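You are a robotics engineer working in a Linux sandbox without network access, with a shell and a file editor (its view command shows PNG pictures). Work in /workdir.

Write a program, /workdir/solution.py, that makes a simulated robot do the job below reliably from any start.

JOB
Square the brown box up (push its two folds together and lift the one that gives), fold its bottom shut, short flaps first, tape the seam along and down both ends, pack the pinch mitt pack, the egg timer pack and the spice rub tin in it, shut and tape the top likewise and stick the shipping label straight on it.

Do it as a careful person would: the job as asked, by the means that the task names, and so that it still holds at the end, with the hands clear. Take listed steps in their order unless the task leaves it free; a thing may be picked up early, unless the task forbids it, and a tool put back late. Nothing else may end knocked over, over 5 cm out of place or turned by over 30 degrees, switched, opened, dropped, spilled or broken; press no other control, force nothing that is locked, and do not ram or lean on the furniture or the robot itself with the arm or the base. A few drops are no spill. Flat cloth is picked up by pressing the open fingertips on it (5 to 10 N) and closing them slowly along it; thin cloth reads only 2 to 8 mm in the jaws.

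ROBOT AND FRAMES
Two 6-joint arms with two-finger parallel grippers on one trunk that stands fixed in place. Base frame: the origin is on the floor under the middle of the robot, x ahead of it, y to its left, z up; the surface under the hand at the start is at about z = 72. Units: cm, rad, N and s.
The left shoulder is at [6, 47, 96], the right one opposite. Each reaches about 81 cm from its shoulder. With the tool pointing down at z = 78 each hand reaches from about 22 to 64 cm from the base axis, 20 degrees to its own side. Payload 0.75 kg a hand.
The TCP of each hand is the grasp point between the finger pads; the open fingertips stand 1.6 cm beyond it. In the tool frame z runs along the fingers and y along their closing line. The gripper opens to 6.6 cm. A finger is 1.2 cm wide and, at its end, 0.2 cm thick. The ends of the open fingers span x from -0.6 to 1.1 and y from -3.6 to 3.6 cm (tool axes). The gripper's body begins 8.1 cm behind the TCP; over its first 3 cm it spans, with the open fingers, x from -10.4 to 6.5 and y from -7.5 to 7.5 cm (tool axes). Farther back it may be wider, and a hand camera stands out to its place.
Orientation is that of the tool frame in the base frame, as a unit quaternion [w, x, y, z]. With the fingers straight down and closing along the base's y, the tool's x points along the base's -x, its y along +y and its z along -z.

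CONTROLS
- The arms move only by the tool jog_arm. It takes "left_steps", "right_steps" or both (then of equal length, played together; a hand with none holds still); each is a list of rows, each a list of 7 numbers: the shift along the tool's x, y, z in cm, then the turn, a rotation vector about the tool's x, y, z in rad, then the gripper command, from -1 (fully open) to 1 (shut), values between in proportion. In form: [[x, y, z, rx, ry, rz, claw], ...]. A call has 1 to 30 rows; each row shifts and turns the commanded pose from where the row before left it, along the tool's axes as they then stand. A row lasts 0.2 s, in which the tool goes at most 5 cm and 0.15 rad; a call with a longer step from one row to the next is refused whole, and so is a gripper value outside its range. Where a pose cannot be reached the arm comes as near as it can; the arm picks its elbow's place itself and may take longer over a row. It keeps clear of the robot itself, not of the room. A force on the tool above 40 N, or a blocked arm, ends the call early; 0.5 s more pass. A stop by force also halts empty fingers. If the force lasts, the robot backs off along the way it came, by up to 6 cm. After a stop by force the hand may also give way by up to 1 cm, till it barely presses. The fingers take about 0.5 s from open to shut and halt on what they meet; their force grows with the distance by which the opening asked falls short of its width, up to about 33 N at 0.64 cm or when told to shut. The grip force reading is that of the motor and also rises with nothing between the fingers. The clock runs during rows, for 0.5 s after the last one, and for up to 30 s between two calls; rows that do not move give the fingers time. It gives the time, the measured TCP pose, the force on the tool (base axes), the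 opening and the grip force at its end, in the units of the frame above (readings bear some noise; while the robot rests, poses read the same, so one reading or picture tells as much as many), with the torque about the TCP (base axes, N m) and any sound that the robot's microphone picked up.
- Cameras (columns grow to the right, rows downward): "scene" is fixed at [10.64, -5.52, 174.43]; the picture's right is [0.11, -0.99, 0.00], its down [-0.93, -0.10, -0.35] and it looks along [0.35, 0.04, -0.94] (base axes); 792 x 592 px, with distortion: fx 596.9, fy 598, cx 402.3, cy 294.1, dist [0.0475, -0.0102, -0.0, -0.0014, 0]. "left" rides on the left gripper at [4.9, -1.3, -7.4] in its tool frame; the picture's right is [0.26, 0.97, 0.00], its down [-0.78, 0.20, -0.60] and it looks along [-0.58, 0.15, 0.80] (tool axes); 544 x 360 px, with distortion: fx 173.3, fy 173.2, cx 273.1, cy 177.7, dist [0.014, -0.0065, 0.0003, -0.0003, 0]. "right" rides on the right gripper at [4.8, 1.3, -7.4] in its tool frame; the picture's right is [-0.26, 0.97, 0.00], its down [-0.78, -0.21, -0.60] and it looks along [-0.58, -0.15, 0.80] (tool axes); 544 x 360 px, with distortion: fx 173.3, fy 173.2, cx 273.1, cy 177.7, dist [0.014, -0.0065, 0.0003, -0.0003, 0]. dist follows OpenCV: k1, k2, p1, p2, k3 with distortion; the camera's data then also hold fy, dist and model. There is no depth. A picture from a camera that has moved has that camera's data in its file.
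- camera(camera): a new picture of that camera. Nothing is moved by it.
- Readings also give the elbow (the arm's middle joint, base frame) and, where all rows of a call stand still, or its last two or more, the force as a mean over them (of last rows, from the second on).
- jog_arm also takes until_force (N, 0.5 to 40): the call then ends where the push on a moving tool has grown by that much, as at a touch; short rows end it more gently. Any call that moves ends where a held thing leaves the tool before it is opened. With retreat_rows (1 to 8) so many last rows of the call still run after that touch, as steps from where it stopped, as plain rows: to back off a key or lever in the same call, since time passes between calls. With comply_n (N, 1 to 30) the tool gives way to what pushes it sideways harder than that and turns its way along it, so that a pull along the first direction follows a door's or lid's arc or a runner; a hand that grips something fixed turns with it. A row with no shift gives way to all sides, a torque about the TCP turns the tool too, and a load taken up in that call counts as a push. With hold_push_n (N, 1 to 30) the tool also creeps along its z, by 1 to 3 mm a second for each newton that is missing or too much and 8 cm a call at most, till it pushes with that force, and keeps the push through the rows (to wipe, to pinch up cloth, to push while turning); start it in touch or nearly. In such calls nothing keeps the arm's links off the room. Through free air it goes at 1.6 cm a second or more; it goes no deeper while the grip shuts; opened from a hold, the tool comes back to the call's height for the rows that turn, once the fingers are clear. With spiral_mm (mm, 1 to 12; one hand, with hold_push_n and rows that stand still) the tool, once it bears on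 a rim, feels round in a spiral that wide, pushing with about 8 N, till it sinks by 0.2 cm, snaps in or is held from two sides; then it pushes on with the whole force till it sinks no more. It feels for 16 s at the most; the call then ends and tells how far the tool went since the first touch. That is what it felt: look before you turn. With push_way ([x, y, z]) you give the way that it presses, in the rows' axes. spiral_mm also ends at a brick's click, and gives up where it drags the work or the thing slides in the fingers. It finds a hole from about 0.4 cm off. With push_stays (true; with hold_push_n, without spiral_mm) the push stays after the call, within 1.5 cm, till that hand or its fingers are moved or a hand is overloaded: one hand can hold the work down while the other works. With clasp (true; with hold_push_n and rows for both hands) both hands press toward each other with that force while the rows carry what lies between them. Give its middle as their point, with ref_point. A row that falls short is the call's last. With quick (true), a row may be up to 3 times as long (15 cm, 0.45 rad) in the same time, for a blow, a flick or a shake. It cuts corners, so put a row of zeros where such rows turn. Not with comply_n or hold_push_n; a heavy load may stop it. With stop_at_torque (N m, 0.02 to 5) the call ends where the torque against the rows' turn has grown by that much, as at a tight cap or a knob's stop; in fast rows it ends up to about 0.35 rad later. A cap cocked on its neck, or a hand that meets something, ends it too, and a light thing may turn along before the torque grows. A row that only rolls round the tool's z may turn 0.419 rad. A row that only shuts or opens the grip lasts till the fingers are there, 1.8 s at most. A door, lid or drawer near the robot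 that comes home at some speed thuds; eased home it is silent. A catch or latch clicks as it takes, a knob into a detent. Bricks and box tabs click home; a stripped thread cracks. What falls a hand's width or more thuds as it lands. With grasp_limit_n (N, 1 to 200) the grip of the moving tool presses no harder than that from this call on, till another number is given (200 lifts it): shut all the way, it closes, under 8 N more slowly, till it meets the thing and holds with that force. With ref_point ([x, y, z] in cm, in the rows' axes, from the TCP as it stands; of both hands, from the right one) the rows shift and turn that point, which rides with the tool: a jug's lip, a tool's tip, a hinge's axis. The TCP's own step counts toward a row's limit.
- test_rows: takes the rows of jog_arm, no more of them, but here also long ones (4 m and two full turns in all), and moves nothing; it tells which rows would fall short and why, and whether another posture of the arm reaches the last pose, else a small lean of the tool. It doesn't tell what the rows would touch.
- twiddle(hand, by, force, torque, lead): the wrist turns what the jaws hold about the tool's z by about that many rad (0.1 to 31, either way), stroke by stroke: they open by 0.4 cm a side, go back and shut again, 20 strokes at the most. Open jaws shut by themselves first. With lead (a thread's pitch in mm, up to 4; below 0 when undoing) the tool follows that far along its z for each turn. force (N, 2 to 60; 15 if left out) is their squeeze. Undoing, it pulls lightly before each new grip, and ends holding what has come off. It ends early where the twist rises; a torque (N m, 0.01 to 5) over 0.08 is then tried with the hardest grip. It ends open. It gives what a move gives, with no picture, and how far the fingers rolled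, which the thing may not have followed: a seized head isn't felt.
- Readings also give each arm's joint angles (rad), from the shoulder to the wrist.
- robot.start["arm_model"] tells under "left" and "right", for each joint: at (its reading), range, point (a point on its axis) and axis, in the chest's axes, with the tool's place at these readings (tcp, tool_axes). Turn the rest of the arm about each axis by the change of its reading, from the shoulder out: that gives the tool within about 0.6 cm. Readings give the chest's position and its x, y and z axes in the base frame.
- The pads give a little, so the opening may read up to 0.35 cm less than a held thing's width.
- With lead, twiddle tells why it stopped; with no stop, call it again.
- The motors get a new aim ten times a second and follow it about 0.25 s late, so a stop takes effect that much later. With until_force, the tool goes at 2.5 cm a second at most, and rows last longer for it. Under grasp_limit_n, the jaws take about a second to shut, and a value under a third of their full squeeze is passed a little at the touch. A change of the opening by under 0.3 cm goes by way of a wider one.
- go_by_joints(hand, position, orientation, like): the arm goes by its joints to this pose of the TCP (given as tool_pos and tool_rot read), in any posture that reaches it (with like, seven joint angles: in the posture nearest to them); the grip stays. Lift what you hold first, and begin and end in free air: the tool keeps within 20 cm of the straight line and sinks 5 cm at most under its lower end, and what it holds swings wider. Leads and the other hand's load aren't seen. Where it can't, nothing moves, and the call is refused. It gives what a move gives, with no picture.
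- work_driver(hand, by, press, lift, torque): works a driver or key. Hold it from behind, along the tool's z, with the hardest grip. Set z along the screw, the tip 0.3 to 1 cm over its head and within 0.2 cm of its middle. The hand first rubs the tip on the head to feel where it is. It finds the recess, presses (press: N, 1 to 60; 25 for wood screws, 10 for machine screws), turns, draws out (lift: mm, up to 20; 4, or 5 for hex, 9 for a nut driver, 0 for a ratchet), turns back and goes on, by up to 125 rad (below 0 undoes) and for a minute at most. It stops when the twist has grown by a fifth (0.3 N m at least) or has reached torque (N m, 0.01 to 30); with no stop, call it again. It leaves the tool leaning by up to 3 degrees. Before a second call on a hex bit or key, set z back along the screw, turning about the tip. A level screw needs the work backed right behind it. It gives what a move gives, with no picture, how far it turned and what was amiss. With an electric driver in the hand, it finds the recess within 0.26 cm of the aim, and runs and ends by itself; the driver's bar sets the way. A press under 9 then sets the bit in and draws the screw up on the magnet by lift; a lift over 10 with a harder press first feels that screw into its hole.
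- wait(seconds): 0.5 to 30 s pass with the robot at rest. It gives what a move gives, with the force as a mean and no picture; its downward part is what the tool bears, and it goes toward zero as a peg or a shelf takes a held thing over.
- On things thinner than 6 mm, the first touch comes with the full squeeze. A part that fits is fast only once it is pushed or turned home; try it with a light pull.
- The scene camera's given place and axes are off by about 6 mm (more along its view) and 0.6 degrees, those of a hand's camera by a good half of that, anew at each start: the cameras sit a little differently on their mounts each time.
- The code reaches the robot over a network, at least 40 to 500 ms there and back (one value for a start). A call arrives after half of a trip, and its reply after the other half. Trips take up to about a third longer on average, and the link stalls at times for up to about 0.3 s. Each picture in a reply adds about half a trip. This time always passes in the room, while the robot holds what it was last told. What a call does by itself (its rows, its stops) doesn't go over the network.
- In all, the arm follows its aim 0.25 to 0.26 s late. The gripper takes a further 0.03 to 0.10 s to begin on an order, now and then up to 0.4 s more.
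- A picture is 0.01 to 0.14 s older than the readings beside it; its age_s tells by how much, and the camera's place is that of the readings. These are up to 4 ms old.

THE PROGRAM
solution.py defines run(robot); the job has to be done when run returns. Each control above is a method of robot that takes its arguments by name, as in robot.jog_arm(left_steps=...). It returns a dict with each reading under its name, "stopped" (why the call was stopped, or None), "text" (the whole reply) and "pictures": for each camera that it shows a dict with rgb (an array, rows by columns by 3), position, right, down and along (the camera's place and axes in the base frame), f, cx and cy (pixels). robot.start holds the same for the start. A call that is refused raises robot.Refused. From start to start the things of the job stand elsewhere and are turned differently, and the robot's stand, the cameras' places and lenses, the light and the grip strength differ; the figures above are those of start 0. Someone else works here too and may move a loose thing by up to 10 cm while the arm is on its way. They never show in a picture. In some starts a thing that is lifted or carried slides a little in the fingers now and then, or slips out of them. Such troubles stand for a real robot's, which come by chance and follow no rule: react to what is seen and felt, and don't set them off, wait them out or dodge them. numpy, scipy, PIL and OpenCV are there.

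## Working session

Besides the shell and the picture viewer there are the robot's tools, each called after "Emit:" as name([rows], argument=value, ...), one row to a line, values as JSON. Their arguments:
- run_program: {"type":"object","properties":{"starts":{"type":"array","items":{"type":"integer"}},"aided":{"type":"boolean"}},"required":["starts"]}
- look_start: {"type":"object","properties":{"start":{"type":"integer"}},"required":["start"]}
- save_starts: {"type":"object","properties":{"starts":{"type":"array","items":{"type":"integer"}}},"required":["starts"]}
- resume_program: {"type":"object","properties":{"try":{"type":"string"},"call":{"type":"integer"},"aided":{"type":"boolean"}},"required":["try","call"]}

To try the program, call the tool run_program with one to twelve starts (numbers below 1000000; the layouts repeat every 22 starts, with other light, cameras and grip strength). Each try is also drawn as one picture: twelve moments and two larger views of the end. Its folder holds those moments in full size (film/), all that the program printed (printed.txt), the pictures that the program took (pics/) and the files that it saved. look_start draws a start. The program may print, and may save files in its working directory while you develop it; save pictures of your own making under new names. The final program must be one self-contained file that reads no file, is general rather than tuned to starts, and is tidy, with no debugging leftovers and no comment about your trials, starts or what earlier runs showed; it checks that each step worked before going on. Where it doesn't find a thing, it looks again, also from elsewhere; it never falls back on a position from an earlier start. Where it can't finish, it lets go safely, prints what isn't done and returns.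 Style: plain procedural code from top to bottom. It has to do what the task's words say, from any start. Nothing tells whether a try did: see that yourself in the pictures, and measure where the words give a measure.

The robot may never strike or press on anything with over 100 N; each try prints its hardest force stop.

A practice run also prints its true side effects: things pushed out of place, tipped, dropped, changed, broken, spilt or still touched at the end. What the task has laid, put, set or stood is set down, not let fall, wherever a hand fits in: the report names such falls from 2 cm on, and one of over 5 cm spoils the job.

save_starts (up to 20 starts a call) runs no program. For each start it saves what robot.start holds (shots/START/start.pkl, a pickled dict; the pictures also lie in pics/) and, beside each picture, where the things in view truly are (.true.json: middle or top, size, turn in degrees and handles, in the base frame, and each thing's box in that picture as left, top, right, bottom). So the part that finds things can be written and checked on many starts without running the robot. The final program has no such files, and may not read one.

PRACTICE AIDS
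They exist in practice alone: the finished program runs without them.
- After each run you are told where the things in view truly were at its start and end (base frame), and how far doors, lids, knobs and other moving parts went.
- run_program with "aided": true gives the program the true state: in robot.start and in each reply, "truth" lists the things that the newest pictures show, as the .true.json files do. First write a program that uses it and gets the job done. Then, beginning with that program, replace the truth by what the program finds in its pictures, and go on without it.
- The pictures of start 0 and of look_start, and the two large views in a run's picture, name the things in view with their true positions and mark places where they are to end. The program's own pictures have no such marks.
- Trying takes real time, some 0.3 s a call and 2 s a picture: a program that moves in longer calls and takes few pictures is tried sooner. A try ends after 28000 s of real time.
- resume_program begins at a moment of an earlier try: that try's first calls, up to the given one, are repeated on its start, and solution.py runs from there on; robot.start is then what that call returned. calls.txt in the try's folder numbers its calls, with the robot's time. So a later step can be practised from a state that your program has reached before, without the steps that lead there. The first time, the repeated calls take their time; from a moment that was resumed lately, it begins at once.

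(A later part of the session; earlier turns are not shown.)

```bash
cd /workdir && cat src/10_geo.py src/20_move.py src/25_plan.py
```

```text
import itertools

import cv2
import numpy as np
from scipy.optimize import least_squares
from scipy.spatial.transform import Rotation

HANDS = ('left', 'right')
TABLE = 72.0
UP = np.array([0.0, 0.0, 1.0])
S = {}  # the robot, its last readings, where each hand is aimed, and what has been measured


class Trouble(Exception):
    """A step that could not be done."""


# ---------------------------------------------------------------- geometry

def V(*values):
    return np.array(values, float)


def unit(v):
    v = np.asarray(v, float)
    return v / np.linalg.norm(v)


def cosd(degrees):
    return np.cos(np.radians(degrees))


def sind(degrees):
    return np.sin(np.radians(degrees))


def wrap(angle):
    return (angle + np.pi) % (2 * np.pi) - np.pi


def rot(vector):
    return cv2.Rodrigues(np.asarray(vector, float))[0]


def rotvec(R):
    return Rotation.from_matrix(R).as_rotvec()


def turn(axis, degrees):
    return rot(unit(axis) * np.radians(degrees))


def rz(a):
    c, s = np.cos(a), np.sin(a)
    return np.array([[c, -s, 0], [s, c, 0], [0, 0, 1]])


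def ry(a):
    c, s = np.cos(a), np.sin(a)
    return np.array([[c, 0, s], [0, 1, 0], [-s, 0, c]])


def frame(z, y):
    """Tool axes with the fingers along z, closing as nearly as can be along y."""
    z = unit(z)
    y = unit(y - z * np.dot(y, z))
    return np.column_stack([np.cross(y, z), y, z])


def leaning(toward, degrees):
    """The direction straight down, tilted toward a level direction."""
    return -UP * cosd(degrees) + unit(toward) * sind(degrees)


def at_tip(point, R, y=0.0):
    """The tool pose that puts the fingertips (or the one at this tool y) at a point."""
    return point - R @ V(0.25, y, 1.6), R


def shifted(tool, by):
    return tool[0] + by, tool[1]


# ---------------------------------------------------------------- arm kinematics

SIDE = {'left': -1.0, 'right': 1.0}
UPPER, FORE, HAND, CRANK = 30.59, 30.0, 19.97, 0.1974
Q_LOW = V(-3.0, -1.75, 0.15, -3.0, -1.78, -3.0)
Q_HIGH = V(3.0, 1.18, 3.0, 3.0, 2.14, 3.0)
STIFFNESS = V(60, 280, 320, 80, 300, 9)  # N m per rad


def shoulder(hand):
    return V(6, -47 * SIDE[hand], 96)


def arm_points(hand, q):
    """Elbow, wrist, TCP and tool axes at these joint angles."""
    s = SIDE[hand]
    waist = rz(s * q[0])
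    elbow = shoulder(hand) + waist @ ry(q[1] + CRANK)[:, 2] * UPPER
    forearm = waist @ ry(q[1] + q[2])
    wrist = elbow + forearm[:, 2] * FORE
    R = forearm @ rz(s * q[3]) @ ry(q[4]) @ rz(s * q[5])
    return elbow, wrist, wrist + R[:, 2] * HAND, R


def forward(hand, q):
    return arm_points(hand, q)[2:]


def postures(hand, p, R):
    """Both elbow-up sets of joint angles for a tool pose; none if it is out of reach."""
    s = SIDE[hand]
    w = p - R[:, 2] * HAND - shoulder(hand)
    d = np.linalg.norm(w)
    if not 5 < d < UPPER + FORE - 0.02:
        return []
    heading, lean = np.arctan2(w[1], w[0]), np.arctan2(np.hypot(w[0], w[1]), w[2])
    a = np.arccos((UPPER ** 2 + d * d - FORE ** 2) / (2 * UPPER * d))
    b = np.arccos((FORE ** 2 + d * d - UPPER ** 2) / (2 * FORE * d))
    M = (rz(heading) @ ry(lean + b)).T @ R
    bend = np.arccos(np.clip(M[2, 2], -1, 1))
    u, v = np.arctan2(M[1, 2], M[0, 2]), np.arctan2(M[2, 1], -M[2, 0])
    return [V(s * heading, lean - a - CRANK, a + b + CRANK, s * wrap(u + flip), sign * bend, s * wrap(v + flip))
            for flip, sign in ((0, 1), (np.pi, -1))]


def nearest_posture(hand, p, R, near):
    found = [near + wrap(q - near) for q in postures(hand, p, R)]
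    return min(found, key=lambda q: np.abs(q - near).sum()) if found else None


def allowed(q, margin=0.0):
    return q is not None and bool((q > Q_LOW + margin).all() and (q < Q_HIGH - margin).all())


def true_pose(hand, q, error=None):
    """Where the tool really is at these joint readings. The error: joint offsets, shift, turn, camera mount."""
    error = S['error'][hand] if error is None else error
    p, R = forward(hand, q + error[:6])
    return p + error[6:9], rot(error[9:12]) @ R


def joints_for(hand, tool, near=None):
    """The joint readings that really put the tool at a pose: those next to near, or else all allowed ones."""
    error = S['error'][hand]
    p, R = tool[0] - error[6:9], rot(-error[9:12]) @ tool[1]
    if near is None:
        return [q - error[:6] for q in postures(hand, p, R) if allowed(q - error[:6])]
    q = nearest_posture(hand, p, R, near + error[:6])
    return None if q is None else q - error[:6]


# ---------------------------------------------------------------- motion

def begin(robot):
    S.update({'put back': {}}, robot=robot, reading=robot.start, grip={}, aim={}, sent={}, held={}, weight={},
             drift={hand: np.zeros(6) for hand in HANDS}, bias={hand: np.zeros(6) for hand in HANDS},
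             error={'left': np.zeros(18), 'right': np.zeros(18), 'scene': np.zeros(6)},
             room={'table': [block((60, 0, TABLE - 10), (200, 300, 20))], 'bench': [block((0, 0, 73), (39, 130, 21))],
                   'leaflet': [block((76, -20, 85), (30, 70, 28))]})
    for hand in HANDS:
        take_stock(hand)
        S['grip'][hand] = 6.6


def read_pose(hand):
    w, x, y, z = S['reading'][hand + '_tool_rot']
    return V(*S['reading'][hand + '_tool_pos']), Rotation.from_quat([x, y, z, w]).as_matrix()


def joints(hand):
    """The measured joint angles, refined by the finer reading of the tool's pose."""
    q = np.delete(S['reading'][hand + '_joint angles'], 2)
    fine = nearest_posture(hand, *read_pose(hand), q)
    return fine if fine is not None and np.abs(fine - q).max() < 0.03 else q


def pose(hand):
    return true_pose(hand, joints(hand))


def aim(hand):
    return true_pose(hand, S['aim'][hand])


def tip(hand, y=0.0):
    p, R = pose(hand)
    return p + R @ V(0.25, y, 1.6)


def gap(hand):
    return S['reading'][hand + '_finger_gap']


def force(hand):
    return V(*S['reading'].get(hand + '_mean force', S['reading'][hand + '_ft_force']))


def between(a, b, share):
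    return a[0] + (b[0] - a[0]) * share, a[1] @ rot(rotvec(a[1].T @ b[1]) * share)


def follow(hand, tools, q):
    """Joint angles along a run of tool poses, or None where the arm cannot keep to it."""
    path = []
    for tool in tools:
        new = joints_for(hand, tool, q)
        if not allowed(new) or np.abs(new - q).max() > 0.9:
            return None
        path.append(new)
        q = new
    return path


def straight(start, ways, step, twist):
    """Rows along straight lines through each hand's waypoints; the hands pass their waypoints together."""
    rows, last = {hand: [] for hand in ways}, dict(start)
    for i in range(max(len(way) for way in ways.values())):
        goal = {hand: way[min(i, len(way) - 1)] for hand, way in ways.items()}
        n = max(max(np.linalg.norm(goal[h][0] - last[h][0]) / step,
                    np.linalg.norm(rotvec(last[h][1].T @ goal[h][1])) / twist) for h in ways)
        n = max(1, int(np.ceil(n - 1e-6)))
        for hand in ways:
            rows[hand] += [between(last[hand], goal[hand], k / n) for k in range(1, n + 1)]
        last = goal
    return rows


def give(hand, q, point, push):
    """How far the joints give way when a point (in tool axes) pushes with this force."""
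    def place(q):
        p, R = forward(hand, q)
        return p + R @ point

    return V(*[(place(q + 1e-3 * e) - place(q)) @ push for e in np.eye(6)]) * 10 / STIFFNESS


def pressing(hand, tool, point, push):
    """The pose to aim at so that the tool rests at a pose while a point of it pushes with this force."""
    q = joints_for(hand, tool, S['aim'][hand])
    if q is None:
        raise Trouble('a place is out of the %s hand\'s reach' % hand)
    return true_pose(hand, q + give(hand, q, tool[1].T @ (point - tool[0]), push))


def order_for(hand, q, drift):
    """The pose to command so that the soft joints come to rest at q, against their weight and friction."""
    def energy(q):
        elbow, wrist, p = arm_points(hand, q)[:3]
        return (0.43 * elbow[2] + 0.24 * wrist[2] + 0.26 * p[2]) / 30

    sag = V(0, 1, 0.88, 1, 1, 0) * V(*[energy(q) - energy(q + 1e-3 * e) for e in np.eye(6)]) / 1e-3
    friction = V(0.1, 0.14 + 0.62 * abs(sag[1]), 0.38, 0.15, 0.16, 0.12)
    load = give(hand, q, *S['weight'][hand]) if hand in S['weight'] else 0
    return forward(hand, q + S['bias'][hand] + load + np.radians(friction * drift - sag))


def take_stock(hand, push=np.zeros(3)):
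    """Takes the hand to be aimed where it is, while its fingertips push with this force."""
    S['aim'][hand], S['bias'][hand] = joints(hand), give(hand, joints(hand), V(0, 0, 1.6), push)
    S['sent'][hand] = order_for(hand, S['aim'][hand], S['drift'][hand])


def orders_along(hand, path):
    """The poses to command along a joint path, and the way that each joint last moved."""
    orders, last, drift = [], S['aim'][hand], S['drift'][hand]
    for q in path:
        drift = np.clip(drift + (q - last) / 0.002, -1, 1)
        orders.append((order_for(hand, q, drift), drift))
        last = q
    return orders


def play(paths, rest=1, **options):
    """Runs joint paths as rows of jog_arm. Returns why it stopped early, or None."""
    count = max(len(path) for path in paths.values()) + rest
    paths = {hand: list(path) + [path[-1]] * (count - len(path)) for hand, path in paths.items()}
    orders = {hand: orders_along(hand, path) for hand, path in paths.items()}
    plan, last = [], S['sent']
    for i in range(count):
        goal = {hand: orders[hand][i][0] for hand in paths}
        parts = straight(last, {hand: [goal[hand]] for hand in paths}, 4.95, 0.149)
        plan += [(i, dict(zip(parts, part))) for part in zip(*parts.values())]
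        last = goal
    size = int(np.ceil(len(plan) / np.ceil(len(plan) / 30)))
    for first in range(0, len(plan), size):
        part, rows = plan[first:first + size], {}
        lines = {hand: [S['sent'][hand]] + [goal[hand] for _, goal in part] for hand in paths}
        for hand, line in lines.items():
            claw = float(np.clip(1 - S['grip'][hand] / 3.3, -1, 1))
            rows[hand + '_steps'] = [[*map(float, R0.T @ (p - p0)), *map(float, rotvec(R0.T @ R)), claw]
                                     for (p0, R0), (p, R) in zip(line, line[1:])]
        S['reading'] = S['robot'].jog_arm(**rows, **options)
        stopped = S['reading']['stopped']
        if 'out of reach' in S['reading']['text']:
            stopped = stopped or 'fell short'
        for hand, line in lines.items():
            if stopped:
                S['drift'][hand] = np.zeros(6)
                take_stock(hand)
            else:
                S['sent'][hand], S['drift'][hand] = line[-1], orders[hand][part[-1][0]][1]
                S['aim'][hand] = nearest_posture(hand, *forward(hand, paths[hand][part[-1][0]]), joints(hand))
        if stopped:
            return stopped
    return None


def move(left=None, right=None, step=3.0, twist=0.12, grips=None, rest=1, **options):
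    """Moves one hand or both along straight lines to a tool pose, or through a list of them."""
    S['grip'].update(grips or {})
    ways = {hand: way if isinstance(way, list) else [way]
            for hand, way in (('left', left), ('right', right)) if way is not None}
    for hand in grips or {}:
        ways.setdefault(hand, [aim(hand)])
    rows = straight({hand: aim(hand) for hand in ways}, ways, step, twist)
    paths = {hand: follow(hand, rows[hand], S['aim'][hand]) for hand in ways}
    for hand in ways:
        if paths[hand] is None:
            raise Trouble('the %s hand cannot follow its way' % hand)
    stopped = play(paths, rest, **options)
    if stopped and not options:
        raise Trouble('a move was stopped: %s' % stopped)
    return stopped


def set_grip(hand, opening, rest=3, **options):
    S['grip'][hand] = opening
    return play({hand: [S['aim'][hand]]}, rest, **options)


def joint_line(hand, start, goal):
    """Evenly spaced joint angles from start to goal, no row longer than jog_arm takes."""
    fine = [forward(hand, start + (goal - start) * k / 12) for k in range(13)]
    need = max(max(np.linalg.norm(b[0] - a[0]) / 4.2, np.linalg.norm(rotvec(a[1].T @ b[1])) / 0.135)
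               for a, b in zip(fine, fine[1:]))
    n = int(max(12 * need, np.abs(goal - start).max() / 0.2)) + 1
    return [start + (goal - start) * k / n for k in range(1, n + 1)]


def run_joints(hand, path):
    """Runs one hand's joint path; a stretch where the wrist is nearly straight is left to go_by_joints."""
    bends = np.abs([q[4] for q in path])
    straight_wrist = np.flatnonzero(bends < 0.3)
    if not len(straight_wrist):
        return play({hand: path})
    first = straight_wrist[0]
    last = min([i for i in range(first, len(path)) if bends[i] >= 0.3] + [len(path) - 1])
    stopped = play({hand: path[:first] or [S['aim'][hand]]}, rest=0)
    if stopped:
        return stopped
    (p, R), drift = orders_along(hand, path[first:last + 1])[-1]
    S['reading'] = S['robot'].go_by_joints(hand=hand, position=p.tolist(), like=np.insert(path[last], 2, 0).tolist(),
                                           orientation=np.roll(Rotation.from_matrix(R).as_quat(), 1).tolist())
    S['aim'][hand], S['sent'][hand], S['drift'][hand] = path[last], (p, R), drift
    if S['reading']['stopped']:
        take_stock(hand)
        return S['reading']['stopped']
    return run_joints(hand, path[last + 1:]) if path[last + 1:] else None


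def settle(*hands, within=0.2, tries=2):
    """Takes up what is left of the lag of hands that touch nothing."""
    goals = {hand: aim(hand) for hand in hands}
    for _ in range(tries):
        off = [hand for hand, (p, R) in goals.items()
               if np.linalg.norm(p - pose(hand)[0]) > within or np.linalg.norm(rotvec(R @ pose(hand)[1].T)) > 0.015]
        for hand in off:
            take_stock(hand)
        if not off:
            return
        move(**{hand: goals[hand] for hand in off}, step=1.5)


def bear_up(*hands, gain=0.8, reach=3.3):
    """Commands each hand farther on by what its load has held it back, up to a reach that limits the force."""
    for hand in hands:
        q = S['aim'][hand]
        bias = S['bias'][hand] + gain * (q - joints(hand))
        arm = np.linalg.norm((aim(hand)[0] - shoulder(hand))[:2])
        most = V(reach / arm, 0.0, 0.0, 0.02, 0.0, 0.02)
        S['bias'][hand] = np.clip(bias, -most, most)


def relax(*hands):
    for hand in hands:
        S['bias'][hand] = np.zeros(6)


def forget_load(hand):
    for record in ('held', 'weight', 'put back'):
        S[record].pop(hand, None)


def check_grip(hand, what, least, most):
    if not least < gap(hand) < most:
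        raise Trouble('the %s is not properly in the %s hand' % (what, hand))


def touch(hand, by, newtons=6.0, step=0.4):
    """Shifts a hand slowly until it meets something. Tells whether it did."""
    return move(**{hand: shifted(aim(hand), by)}, step=step, until_force=newtons) is not None


# ---------------------------------------------------------------- keeping clear of things

def hand_points(hand, opening):
    """Points on the outside of the gripper, in tool axes."""
    half = opening / 2
    one_side = [(x + (x_base - x) * t, half + thick * t, 1.6 - 7.1 * t) for t in (0, 0.25, 0.5, 0.75, 1)
                for x, x_base in ((-0.35, -2.3), (0.85, 3.3)) for thick in (0, 2.2)]
    one_side += [(-2, 7.5, -8.1), (2, 7.5, -8.1), (-2, 7.5, -11), (2, 7.5, -11), (-2, 3.7, -8.1), (2, 3.7, -8.1),
                (4.5, 3, -10.5), (-10.4, 2.2, -11.8), (-8.5, 2.2, -10), (-6, 2.2, -12), (-7.5, 2.2, -15.5),
                (3, 3, -15), (-3, 3, -15), (3, 3.5, -21), (-3, 3.5, -21)]
    lens = [(x, SIDE[hand] * y, z) for x, y, z in ((6.5, 1.3, -8), (5, 1.3, -6.9), (5.5, 2.6, -8), (5.5, 0, -8))]
    return np.vstack([one_side, V(*one_side) * V(1, -1, 1), lens])


def arm_cloud(hand, q, opening=None):
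    """Points on the gripper, on what it holds and under the forearm."""
    elbow, wrist = arm_points(hand, q)[:2]
    p, R = true_pose(hand, q)
    points = hand_points(hand, S['grip'][hand] if opening is None else opening)
    points = np.vstack([points, S['held'].get(hand, np.zeros((0, 3)))])
    return np.vstack([points @ R.T + p, [elbow + (wrist - elbow) * t - 3.5 * UP for t in (0.3, 0.55, 0.8)]])


def block(middle, size, R=np.eye(3)):
    return V(*middle), R, V(*size) / 2


def clearance(points, blocks):
    """The least distance of any point from any block; below zero where one is inside."""
    least = np.inf
    for middle, R, half in blocks:
        d = np.abs((points - middle) @ R) - half
        least = min(least, (np.linalg.norm(np.maximum(d, 0), axis=1) + np.minimum(d.max(1), 0)).min())
    return least


def room(without=()):
    return [one for name, blocks in S['room'].items() if name not in without for one in blocks]


def other_arm(hand):
    """Blocks around the other hand and its forearm."""
    other = HANDS[hand == 'left']
    elbow, wrist, p, R = arm_points(other, S['aim'][other])
    blocks = [block(p + R @ V(0.3, 0, -3), (5, S['grip'][other] + 4, 9), R), block(p + R @ V(1.5, 0, -9.5), (9, 15, 4), R),
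              block(p + R @ V(-3.5, 0, -13), (14, 6, 6), R), block(p + R @ V(0, 0, -19), (7, 7, 8), R),
              block((elbow + wrist) / 2, (7, 7, 30), frame(wrist - elbow, np.cross(UP, wrist - elbow)))]
    if other in S['held']:
        low, high = S['held'][other].min(0), S['held'][other].max(0)
        blocks.append(block(p + R @ (low + high) / 2, high - low, R))
    return blocks


def path_clearance(hand, path, blocks):
    return clearance(np.vstack([arm_cloud(hand, q) for q in path]), blocks)


def pointing(hand, p, target, roll=0.0):
    """Joint angles that put the tool at p, pointing at a target, with this angle of the last joint."""
    z = unit(target - p)
    for q in sorted(postures(hand, p, frame(z, V(0.3, 1, 0.1))), key=lambda q: abs(q[3])):
        q[5] = roll
        if allowed(q, 0.1):
            return q
    return None


def raised(hand, q, by):
    p, R = true_pose(hand, q)
    back = unit((shoulder(hand) - p) * V(1, 1, 0))
    for draw in (0, 0.5, 1):
        up = joints_for(hand, (p + (UP + draw * back) * by, R), q)
        if allowed(up):
            return up
    return q


def ease(hand, way, blocks=(), opening=None):
    """How easily an arm follows a list of tool poses (below 0: not at all), and from which joint angles."""
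    rows = [way[0]] + straight({hand: way[0]}, {hand: way}, 3.0, 0.12)[hand]
    best = (-np.inf, None)
    for q in joints_for(hand, way[0]):
        path = follow(hand, rows, q)
        if path is not None:
            path = np.array(path)
            spare = np.minimum(path - Q_LOW, Q_HIGH - path).min(0)
            score = min(1, np.abs(path[:, 4]).min() / 0.45, spare.min() / 0.2, (path[:, 2].min() - CRANK) / 0.4)
            if blocks:
                score = min(score, clearance(np.vstack([arm_cloud(hand, q, opening) for q in path]), blocks) / 2)
            best = max(best, (score - 0.02 * np.abs(path[:, 3]).mean(), q), key=lambda entry: entry[0])
    return best


def best_option(hand, way_for, options, without=(), opening=None):
    """The ease of the option whose way the arm follows best, that option, and the joint angles to begin from."""
    best, blocks = (0, None, None), room(without)
    for option in options:
        score, q = ease(hand, way_for(option), blocks, opening)
        if score > best[0] + (0.05 if best[2] is not None else 0):
            best = score, option, q
        if score > 0.9:
            break
    return best


def choose(hand, *plan):
    score, option, q = best_option(hand, *plan)
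    note('   choose', hand, (round(score, 2), option))
    if q is None:
        raise Trouble('the %s hand has no way to do the next step' % hand)
    return option, q


def both(way):
    """The arguments of move for a function that gives each hand's way."""
    return {hand: way(hand) for hand in HANDS}


def from_above(tool, height=9):
    return [shifted(tool, UP * height), tool]


def travel(hand, goal, opening=None, without=(), margin=2.5):
    """Takes a hand through free air to a tool pose or to joint angles, by the joints and clear of things."""
    if opening is not None:
        S['grip'][hand] = opening
    start, blocks = S['aim'][hand], room(without) + other_arm(hand)
    goals = joints_for(hand, goal) if isinstance(goal, tuple) else [goal] * (goal is not None)
    if not goals:
        raise Trouble('a place is out of the %s hand\'s reach' % hand)
    end = min(goals, key=lambda q: np.abs(q - start).sum() + abs(q[3]))
    need = min(margin, path_clearance(hand, [start], blocks) - 0.3, path_clearance(hand, [end], blocks) - 0.3)
    routes = [[]] + [[raised(hand, start, by), raised(hand, end, by)] for by in (5, 10, 18)]
    for x, y, z in ((32, 22, 106), (30, 36, 108)):
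        p = V(x, -y * SIDE[hand], z)
        via = pointing(hand, p, p - UP, (start[5] + end[5]) / 2)
        routes += [[via], [raised(hand, start, 10), via, raised(hand, end, 10)]]
    best = (-np.inf, None)
    for route in routes:
        stops = [start] + route + [end]
        path = [q for a, b in zip(stops, stops[1:]) for q in joint_line(hand, a, b)]
        best = max(best, (path_clearance(hand, path, blocks), path), key=lambda entry: entry[0])
        if best[0] >= need:
            break
    if best[0] < min(need, 0.5) - 0.7:
        raise Trouble('the %s hand finds no free way' % hand)
    if run_joints(hand, best[1]) and run_joints(hand, joint_line(hand, S['aim'][hand], end)):
        raise Trouble('the %s hand was stopped on its way' % hand)


def park(hand):
    p = V(30, -34 * SIDE[hand], 104)
    travel(hand, pointing(hand, p, p - UP))
```

```bash
cd /workdir && cat src/30_see.py src/35_things.py
```

```text
# ---------------------------------------------------------------- cameras

FINGER_PARTS = (((0.1, 0, 1.7), (1.5, 0.3, 1.7), (3.0, 0, -4.3), (2.9, 1.6, -4.3), (-1.4, 0, -5.5), (-0.5, 0, -6.6)),
                ((3.6, 0, -5.0), (3.3, 2.2, -4.5), (3.4, 2.4, -6.0), (3.0, 0, -6.7), (-0.5, 0, -6.7), (2.8, 2.0, -6.9)))


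def project(cam, points):
    d = np.asarray(points, float) - cam['position']
    z = np.maximum(d @ cam['along'], 0.05)
    x, y = np.clip(d @ cam['right'] / z, -6, 6), np.clip(d @ cam['down'] / z, -6, 6)
    k1, k2, p1, p2 = cam['dist'][:4]
    r2 = np.minimum(x * x + y * y, 3.8)
    radial = 1 + k1 * r2 + k2 * r2 * r2
    return np.stack([cam['cx'] + cam['f'] * (x * radial + 2 * p1 * x * y + p2 * (r2 + 2 * x * x)),
                     cam['cy'] + cam['fy'] * (y * radial + p1 * (r2 + 2 * y * y) + 2 * p2 * x * y)], -1)


def rays(cam, pixels):
    K = np.array([[cam['f'], 0, cam['cx']], [0, cam['fy'], cam['cy']], [0, 0, 1.0]])
    flat = cv2.undistortPoints(np.asarray(pixels, float).reshape(-1, 1, 2), K, V(*cam['dist'])).reshape(-1, 2)
    return flat[:, :1] * cam['right'] + flat[:, 1:] * cam['down'] + cam['along']


def on_plane(cam, pixels, point, normal=UP):
    d = rays(cam, pixels)
    return cam['position'] + d * ((point - cam['position']) @ normal / (d @ normal))[:, None]


def sample(image, pixels):
    pixels = np.asarray(pixels, np.float32)
    if pixels.ndim == 2:
        return sample(image, pixels[None])[0]
    return cv2.remap(image, pixels[..., 0], pixels[..., 1], cv2.INTER_LINEAR)


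def nudged(cam, by):
    """The camera shifted by by[:3] and turned by by[3:] about its pivot (for a hand, the TCP)."""
    R = rot(by[3:6])
    return dict(cam, position=cam['pivot'] + by[:3] + R @ (cam['position'] - cam['pivot']),
                right=R @ cam['right'], down=R @ cam['down'], along=R @ cam['along'])


def hand_error(hand, q, error):
    """The shift and turn from a hand camera's given pose to its real one."""
    (p0, R0), (p, R) = forward(hand, q), true_pose(hand, q, error)
    return np.r_[p + R @ error[12:15] - p0, rotvec(R @ rot(error[15:18]) @ R0.T)]


def arm_balls(hand):
    """Middles and radii of balls that cover an arm."""
    elbow, wrist, p, R = arm_points(hand, joints(hand))
    links = ((shoulder(hand), elbow, 4.5), (elbow, wrist, 3.8), (wrist, p - R[:, 2] * 12, 3.8),
             (p + R @ V(0, -6, -9.5), p + R @ V(0, 6, -9.5), 3.2), (p + R @ V(5, 0, -9), p + R @ V(-8, 0, -12.5), 3.6))
    balls = [(a + (b - a) * t, radius) for a, b, radius in links for t in np.linspace(0, 1, 9)]
    return balls + [(p + R @ V(0.3, side * (gap(hand) / 2 + t), 1 - 8 * t), 0.9 + 2 * t)
                    for side in (-1, 1) for t in np.linspace(0, 1, 8)]


def prepared(name, picture):
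    """A picture with its colour planes, what the arms leave free of it, and its corrected camera."""
    cam = {key: picture[key] for key in ('rgb', 'position', 'right', 'down', 'along', 'f', 'fy', 'cx', 'cy', 'dist')}
    cam['soft'] = cv2.GaussianBlur(picture['rgb'].astype(np.float32), (0, 0), 0.7)
    cam['hsv'] = cv2.cvtColor(cam['soft'] / 255, cv2.COLOR_RGB2HSV)
    free = np.ones(cam['rgb'].shape[:2], np.uint8)
    for middle, radius in [ball for hand in HANDS if hand != name for ball in arm_balls(hand)]:
        depth = (middle - cam['position']) @ cam['along']
        if depth > radius:
            cv2.circle(free, project(cam, middle).astype(int).tolist(), int(cam['f'] * radius / depth), 0, -1)
    if name == 'scene':
        cam['pivot'], correction = cam['position'], S['error']['scene']
    else:
        p, R = read_pose(name)
        for side in (-1, 1):
            for part in FINGER_PARTS:
                corners = (V(*part) + V(0, gap(name) / 2, 0)) * V(1, side, 1) @ R.T + p
                cv2.fillConvexPoly(free, cv2.convexHull(project(cam, corners).astype(np.int32)), 0)
        cam.update(pivot=p, joints=joints(name))
        correction = hand_error(name, cam['joints'], S['error'][name])
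    cam['free'] = cv2.erode(free, np.ones((7, 7), np.uint8), borderValue=0).astype(np.float32)
    return dict(nudged(cam, correction), name=name, given=cam, pivot=cam['pivot'] + correction[:3])


def look(name):
    return prepared(name, S['robot'].camera(camera=name)['pictures'][name])


def watch(hand, target, distance=24, heading=None, rises=(65, 50, 80, 35)):
    """Takes a hand to where its camera sees a point well, if it can from this heading (degrees), and takes a picture."""
    if heading is None:
        heading = np.degrees(np.arctan2(*(shoulder(hand) - target)[1::-1]))

    def way(style):
        swing, rise, side = style
        back = rz(np.radians(heading + swing))[:, 0]
        z = leaning(-back, 90 - rise)
        return [(target - z * distance, frame(z, side * np.cross(UP, back)) @ ry(0.27))]

    styles = list(itertools.product((0, 25, -25, 50, -50, 90, -90, 180), rises, (1, -1)))
    travel(hand, best_option(hand, way, styles, (), 6.6)[2], 6.6)
    return look(hand)


def coloured(hues, pale, dark=0.08):
    """A function that tells for each pixel how well it has a hue in this range and is neither paler nor darker."""
    def tone(cam):
        h, s, v = np.moveaxis(cam['hsv'], -1, 0)
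        return ((h - hues[0]) % 360 <= (hues[1] - hues[0]) % 360) * np.clip((s - pale) / 0.1, 0, 1) * (v > dark)
    return tone


def bright(cam):
    return np.clip(np.log(cam['hsv'][..., 2] + 0.02) / 1.6 + 1, 0, 1)


def dim(cam):
    return 1 - bright(cam)


RED, BLUE, GREEN = coloured((340, 19), 0.18), coloured((185, 230), 0.16), coloured((65, 160), 0.14)
CARD, LIT_CARD, ORANGE = coloured((20, 52), 0.19, 0.16), coloured((20, 52), 0.19, 0.45), coloured((20, 45), 0.5, 0.2)


def edge_points(edges, spacing=0.6):
    """Points along edges (start, end, further directions), with each one's tangent and those directions."""
    rows = []
    for a, b, *directions in edges:
        a, b = V(*a), V(*b)
        n = max(1, round(np.linalg.norm(b - a) / spacing))
        rows += [(a + (b - a) * t, unit(b - a), *directions) for t in (np.arange(n) + 0.5) / n]
    return np.array(rows).transpose(1, 0, 2)


def rectangle(x0, x1, y0, y1):
    return V((x0, y0, 0), (x1, y0, 0), (x1, y1, 0), (x0, y1, 0))


def circle(middle, radius):
    return V(*[(middle[0] + radius * cosd(a), middle[1] + radius * sind(a), 0) for a in range(0, 360, 15)])


def prism(ring, low, high, spacing=0.6):
    """An upright convex solid: its edge points with the normals of the faces that meet there, and its planes."""
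    following = np.roll(ring, -1, 0)
    sides = [unit(np.cross(b - a, UP)) for a, b in zip(ring, following)]
    edges = []
    for i, (a, b) in enumerate(zip(ring, following)):
        edges += [(a + UP * low, b + UP * low, sides[i], -UP), (a + UP * high, b + UP * high, sides[i], UP),
                  (a + UP * low, a + UP * high, sides[i - 1], sides[i])]
    return edge_points(edges, spacing), V(*sides, UP, -UP), np.r_[(sides * ring).sum(1), high, -low]


def cuboid(size, spacing=0.6):
    return prism(rectangle(-size[0] / 2, size[0] / 2, -size[1] / 2, size[1] / 2), 0, size[2], spacing)


def sideways(cam, points, tangents, outward):
    """Unit steps outward from an edge, square to the line of sight."""
    step = np.cross(points - cam['position'], tangents)
    return step * (np.sign((step * outward).sum(1)) / (np.linalg.norm(step, axis=1) + 1e-9))[:, None]


def pierced(part, origin, ways, farthest):
    """Which of the rays from an origin meet a placed solid within so many times their length."""
    (_, normals, levels), R, at = part
    normals = normals @ np.linalg.inv(R)
    speed = ways @ normals.T + 1e-12
    meets = (levels - normals @ (origin - at)) / speed
    enters, leaves = np.where(speed < 0, meets, 0).max(1), np.where(speed > 0, meets, np.inf).min(1)
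    return enters < np.minimum(leaves, farthest)


def outline(parts, screens=()):
    """The shape of placed solids (solid, axes, place) of one colour: their joint outline, where no screen hides it."""
    points = np.vstack([solid[0][0] @ R.T + at for solid, R, at in parts])
    tangents, first, second = np.concatenate([solid[0][1:] @ R.T for solid, R, _ in parts], 1)

    def seen_by(cam):
        view = points - cam['position']
        seen = (first * view).sum(1) * (second * view).sum(1) < 0
        beside = view + 0.4 * sideways(cam, points, tangents, first + second)
        for part in parts:
            seen &= ~pierced(part, cam['position'], beside, np.inf)
        for part in screens:
            seen &= ~pierced(part, cam['position'], view, 0.99)
        return seen

    return points, tangents, first + second, seen_by


def rim(solid, R, at):
    """The shape of those top edges of a placed solid whose side faces a camera sees."""
    points, tangents, sides, _ = solid[0][:, solid[0][3, :, 2] == 1] @ R.T
    points = points + at
    return points, tangents, R[:, 2] - sides, lambda cam: (sides * (points - cam['position'])).sum(1) < -2


def joined(*shapes):
    return (*[np.vstack(group) for group in list(zip(*shapes))[:3]], lambda cam: np.hstack([shape[3](cam) for shape in shapes]))


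def drawn(edges, R, at):
    """The shape of placed edges that are never hidden."""
    points, tangents, outward = edges @ R.T
    return points + at, tangents, outward, lambda cam: np.ones(len(points), bool)


def ring_edges(ring):
    return [(a, b, unit(np.cross(b - a, UP))) for a, b in zip(ring, np.roll(ring, -1, 0))]


def search(cams, shape, tone, start, span, turns, step=1.0, enough=1.0):
    """Tries a shape at places (x, y, heading, ...) round a start. Returns the one where a tone differs most across its edges.

    No edge counts for more than a difference that is enough.
    """
    xs, ys = (np.arange(-np.ceil(half / step), np.ceil(half / step) + 1) * step for half in np.broadcast_to(span, 2))
    shifts = V(*[(x, y, 0) for x in xs for y in ys])
    images = [np.dstack([tone(cam), cam['free']]).astype(np.float32) for cam in cams]
    best = (-np.inf, None)
    for by in turns:
        numbers = start + np.eye(len(start))[2] * by
        points, tangents, outward, seen_by = shape(numbers)
        score = -1e-4 * np.linalg.norm(shifts, axis=1)
        for cam, image in zip(cams, images):
            use = np.flatnonzero(seen_by(cam) & ((points - cam['position']) @ cam['along'] > 2))
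            use = use[::max(1, round(len(use) / 50))]
            if len(use):
                out = sideways(cam, points[use], tangents[use], outward[use]) * step * 0.8
                inner, outer = (sample(image, project(cam, shifts[:, None] + points[use] + side)) for side in (-out, out))
                score = score + (np.clip(inner[..., 0] - outer[..., 0], -enough, enough) * inner[..., 1] * outer[..., 1]).mean(1)
        numbers[:2] += shifts[score.argmax(), :2]
        best = max(best, (score.max(), numbers), key=lambda entry: entry[0])
    return best[1]


def contrast(cams, shape, tone, step=0.6):
    """How much more of a tone there is inside a shape's edges than outside, where they show; 0 if too little shows."""
    points, tangents, outward, seen_by = shape
    total = weight = 0.0
    for cam in cams:
        image, out = np.dstack([tone(cam), cam['free']]).astype(np.float32), sideways(cam, points, tangents, outward) * step
        inner, outer = (sample(image, project(cam, points + side)) for side in (-out, out))
        shows = inner[:, 1] * outer[:, 1] / max(1, seen_by(cam).sum()) * seen_by(cam)
        total, weight = total + shows @ (inner[:, 0] - outer[:, 0]), weight + shows.sum()
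    return total / max(weight, 0.4)


def find_edges(cam, points, tangents, outward, reach, inside, free):
    """Beside each projected point, the nearest strong edge that has the right colour on its inner side."""
    centre = project(cam, points)
    along = project(cam, points + 0.1 * tangents) - centre
    normal = np.stack([along[:, 1], -along[:, 0]], 1) / (np.linalg.norm(along, axis=1)[:, None] + 1e-9)
    normal *= np.sign(((project(cam, points + 0.1 * outward) - centre) * normal).sum(1) + 1e-9)[:, None]
    offsets = np.linspace(-reach, reach, int(min(8 * reach, 80)) + 1)
    line = centre[:, None] + offsets[None, :, None] * normal[:, None]
    step = 0.7 * normal[:, None]
    strength = np.linalg.norm(sample(cam['soft'], line + step) - sample(cam['soft'], line - step), axis=2)
    score = np.minimum(strength, 54 + 0.1 * strength) * np.exp(-0.5 * (offsets / reach) ** 2)
    score *= sample(inside, line - 2.5 * normal[:, None]) * sample(free, line)
    best = score.argmax(1)
    return line[np.arange(len(best)), best], normal, score.max(1) > 12, sample(free, centre) > 0.5


def fit_edges(cams, shape, start, spread, inside, reaches, slack=(0.25, 0.006)):
    """Fits a shape's numbers, and a small error of each camera, to the edges in the pictures.

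    shape(numbers) gives edge points, tangents and outward directions, and a function that tells which of
    them a camera can see. Returns the numbers, the cameras' errors, the count and the share of the
    visible points that lie on an edge, and the information matrix.
    """
    n = len(start)
    x0 = np.r_[start, np.zeros(6 * len(cams))]
    weight = 1 / np.r_[spread, np.tile(np.repeat(slack, 3), len(cams))]
    masks, x = [(inside(cam).astype(np.float32), cam['free']) for cam in cams], x0.copy()

    def posed(x):
        return [nudged(cam, x[n + 6 * i:n + 6 * i + 6]) for i, cam in enumerate(cams)]

    for reach in reaches:
        points, tangents, outward, seen_by = shape(x[:n])
        found, visible = [], 0
        for cam, mask in zip(posed(x), masks):
            target, normal, good, free = find_edges(cam, points, tangents, outward, reach, *mask)
            seen = seen_by(cam) & ((points - cam['position']) @ cam['along'] > 2)
            found.append((good & seen, target[good & seen], normal[good & seen]))
            visible += (seen & free).sum()

        def misses(x):
            points = shape(x[:n])[0]
            return np.concatenate([((project(cam, points[use]) - target) * normal).sum(1)
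                                   for cam, (use, target, normal) in zip(posed(x), found)])

        scale = max(0.5, reach / 4)
        miss = misses(x)
        J = np.column_stack([(misses(x + 1e-4 * e) - miss) / 1e-4 for e in np.eye(len(x))])
        dx = np.zeros(len(x))
        for _ in range(8):
            w = 1 / (1 + ((miss + J @ dx) / scale) ** 2) / (2 * scale) ** 2
            information = J.T @ (J * w[:, None]) + np.diag(weight ** 2)
            dx = -np.linalg.solve(information, J.T @ (w * miss) + weight ** 2 * (x - x0))
        x = x + dx
    hits = int((np.abs(misses(x)) < 1.0).sum())
    return x[:n], x[n:].reshape(-1, 6), hits, hits / max(visible, 1), information




# ---------------------------------------------------------------- finding things
# A place is x, y and a heading; that of a thing to pack also has the height of its foot.

SIZES = {'spice rub tin': V(5.6, 5.6, 4.0), 'egg timer pack': V(7.5, 5.0, 3.6), 'pinch mitt pack': V(10.5, 5.2, 4.0)}
TONES = {'spice rub tin': GREEN, 'egg timer pack': BLUE, 'pinch mitt pack': RED}
SOLIDS = {name: prism(circle((0, 0), 2.7), 0, 2.7) if 'tin' in name else cuboid(size, 0.4) for name, size in SIZES.items()}
TIN_TOP, TIN_LID = edge_points(ring_edges(circle((0, 0), 2.55)), 0.3), prism(circle((0, 0), 2.65), 2.75, 4)
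TRAY, LABEL_HEIGHT = V(17, 29, 0.8), 7.55
TRAY_SOLID, FEEDER_SOLID = cuboid(TRAY, 1), prism(rectangle(-2.3, 8.4, -5.9, 5.9), 0, 7.4)
LABEL_EDGES = edge_points(ring_edges(rectangle(-5.7, 5.7, -3.8, 3.8)), 0.4)
# The leaflet's board leans back; its drawings are (across, up, half width, half height).
LEAFLET_LEAN = 62
DRAWINGS = edge_points([edge for x, y, a, b in ((-15, 22.3, 2.8, 2), (-5, 23, 3, 3), (5, 23, 2.7, 3), (15, 23.3, 3.2, 2.8),
                                                (-15, 14, 3.6, 3), (-5, 14.3, 4.4, 2.7), (5, 13.3, 3.8, 2.4),
                                                (-10, 5.2, 4.7, 2.9), (10, 4.8, 5, 3.5))
                        for edge in ring_edges(rectangle(x - a, x + a, y - b, y + b))], 4)
# The gun's axes: u from the handle to the head, v to the left and w up, as it lies on the table.
ROLLER, ROLL, GUN_HEIGHT = V(14.15, -5.05, 0), V(3.6, 0.8, 0), 2.9
HANDLE, HUB = prism(rectangle(-15.3, -3.2, -2.8, -0.6), -1.5, 1.5, 0.4), prism(circle(ROLL, 3.8), 2.5, 2.55)
TAPE_ROLL = prism(circle(ROLL, 5.5), -2.3, 2.5)
TAPE_END = prism(np.vstack([circle(ROLLER, 1.25)[[14, 16, 18, 21, 0, 3]], [(7.3, 4.8, 0)]]), -2.3, 2.5, 0.4)


def standing(place, height=0.0):
    """The axes and the foot of something at a place, so high above the table."""
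    return rz(place[2]), V(place[0], place[1], TABLE + height)


def thing_shape(name, creases=True):
    def shape(place):
        R, at = standing(place, place[3] - TABLE)
        tin = 'tin' in name
        return joined(outline([(SOLIDS[name], R, at)], [(TIN_LID, R, at)] * tin),
                      *[rim(SOLIDS[name], R, at)] * creases, *[drawn(TIN_TOP, R, at + UP * 4)] * tin)
    return shape


def tray_shape(place):
    return outline([(TRAY_SOLID, *standing(place))])


def label_shape(place):
    return drawn(LABEL_EDGES, *standing(place, LABEL_HEIGHT))


def feeder_shape(place):
    """The dark feeder round the label at this place."""
    R, at = standing(place)
    backed = LABEL_EDGES[:, LABEL_EDGES[0, :, 0] > -2] * V(1, 1, -1)[:, None, None]
    return joined(outline([(FEEDER_SOLID, R, at)]), drawn(backed, R, at + UP * LABEL_HEIGHT))


def leaflet_axes(place):
    return rz(place[2]) @ turn((1, 0, 0), LEAFLET_LEAN)


def leaflet_shape(place):
    return drawn(DRAWINGS, leaflet_axes(place), standing(place)[1])


def gun_shape(place):
    stand = standing(place, GUN_HEIGHT)
    return outline([(HANDLE, *stand), (HUB, *stand)], [(TAPE_ROLL, *stand)])


def turns(most, step):
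    """Turns in radians of up to so many degrees either way."""
    return np.radians(np.arange(-most, most + 0.1, step))


def refined(cams, shape, tone, start, spread=(1, 1, 0.1), around=0.0):
    """Fits a shape from a start and from places around it. Returns the best numbers and how well they match, 0 to 1."""
    starts = [start] + [start + np.eye(len(start))[i] * by for i in (0, 1) for by in (-around, around) if around]
    fits = [fit_edges(cams, shape, one, spread, lambda cam: 0.3 + 0.7 * tone(cam), (6, 4, 3, 2, 2)) for one in starts]
    numbers, _, hits, share, _ = max(fits, key=lambda fit: fit[2])
    return numbers, share * min(1, hits / 40)


def find_thing(cams, near, span, name):
    plain, is_round = thing_shape(name, False), 'tin' in name
    place = search(cams, plain, TONES[name], near, span, turns(0 if is_round else 80, 20), 1.4)
    place = search(cams, plain, TONES[name], place, 2, turns(0 if is_round else 15, 5), 0.5)
    place, match = refined(cams, thing_shape(name), TONES[name], place, (1, 1, 0.1, 0.1), 0.8)
    told(name, place, match, contrast(cams, plain(place), TONES[name]))
    return place if match > 0.45 and contrast(cams, plain(place), TONES[name]) > 0.25 else None


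def find_tray(cams, near, span):
    place, match = refined(cams, tray_shape, dim, search(cams, tray_shape, dim, near, span, turns(87, 6), enough=0.12))
    told('tray', place, match, contrast(cams, tray_shape(place), dim, 1))
    return place if match > 0.45 and contrast(cams, tray_shape(place), dim, 1) > 0.08 else None


def find_label(cams, near, span):
    place = search(cams, feeder_shape, dim, near, span, turns(54, 9), 1.2)
    place, match = refined(cams, label_shape, bright, search(cams, label_shape, bright, place, 1.5, turns(9, 3), 0.4), around=0.6)
    told('label', place, match, contrast(cams, label_shape(place), bright))
    return place if match > 0.55 and contrast(cams, label_shape(place), bright) > 0.15 else None


def find_gun(cams, near, span):
    place, match = refined(cams, gun_shape, RED, search(cams, gun_shape, RED, near, span, turns(60, 6)))
    told('gun', place, match, contrast(cams, gun_shape(place), RED))
    return place if match > 0.45 and contrast(cams, gun_shape(place), RED) > 0.45 else None


def find_leaflet(cams, near, span):
    place = search(cams, leaflet_shape, dim, near, span, turns(28, 4), 1.5)
    place = search(cams, leaflet_shape, dim, place, 2, turns(4, 1), 0.8)
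    told('leaflet', place, 0, contrast(cams, leaflet_shape(place), dim))
    return place if contrast(cams, leaflet_shape(place), dim) > 0.09 else None


def look_for(what, hand, find, near, span, *more, distance=22):
    """Finds a thing with a hand's camera; if it is not where expected, with the scene camera's help or from elsewhere."""
    for shift in (0, 0, 12, -12):
        target = V(near[0], near[1] + shift, TABLE + 3)
        place = find([watch(hand, target, distance + abs(shift) / 2)], near, np.add(span, abs(shift)), *more)
        if place is not None:
            return place
        hint = find([look('scene')], near, np.add(span, 15), *more)
        near, distance = near if hint is None else hint, distance + 2
    raise Trouble('the %s is not to be seen' % what)


def hover_over(what, hand, approach, find, place, *more):
    """Brings a hand close to a thing, and follows the thing if its camera then shows it elsewhere. Returns its place.

    approach(place) gives the joint angles and the opening to go to.
    """
    for _ in range(4):
        travel(hand, *approach(place))
        settle(hand)
        seen = find([look(hand)], place, 12, *more)
        if seen is not None and np.hypot(*(seen - place)[:2]) < 1.5 and abs(seen[2] - place[2]) < 0.15:
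            return seen
        place = look_for(what, hand, find, place if seen is None else seen, 12, *more)
    raise Trouble('the %s is not where the hand expects it' % what)


def note_thing(name, place):
    S[name] = place
    S['room'][name] = [block((place[0], place[1], place[3] + SIZES[name][2] / 2), SIZES[name], rz(place[2]))]


def note_gun(place):
    S['gun'] = place
    G, middle = standing(place, GUN_HEIGHT)
    S['room']['gun'] = [block(middle + G @ ROLL, (11, 4.6, 5.8), G @ rz(angle)) for angle in np.radians((0, 45, 90, 135))]
    S['room']['gun'] += [block(middle + G @ V(-8.5, -1.7, -0.7), (13.6, 2.4, 4.4), G), block(middle + G @ V(11, -3, 0), (9, 6.6, 5.8), G)]


def note_label(place):
    S['label'] = place
    R, at = standing(place, 3.75)
    S['room']['feeder'] = [block(at + R[:, 0] * 3, (10.8, 11.8, 7.5), R)]
    S['room']['label'] = [block(at + UP * 3.8, (11.4, 7.6, 0.2), R)]
```

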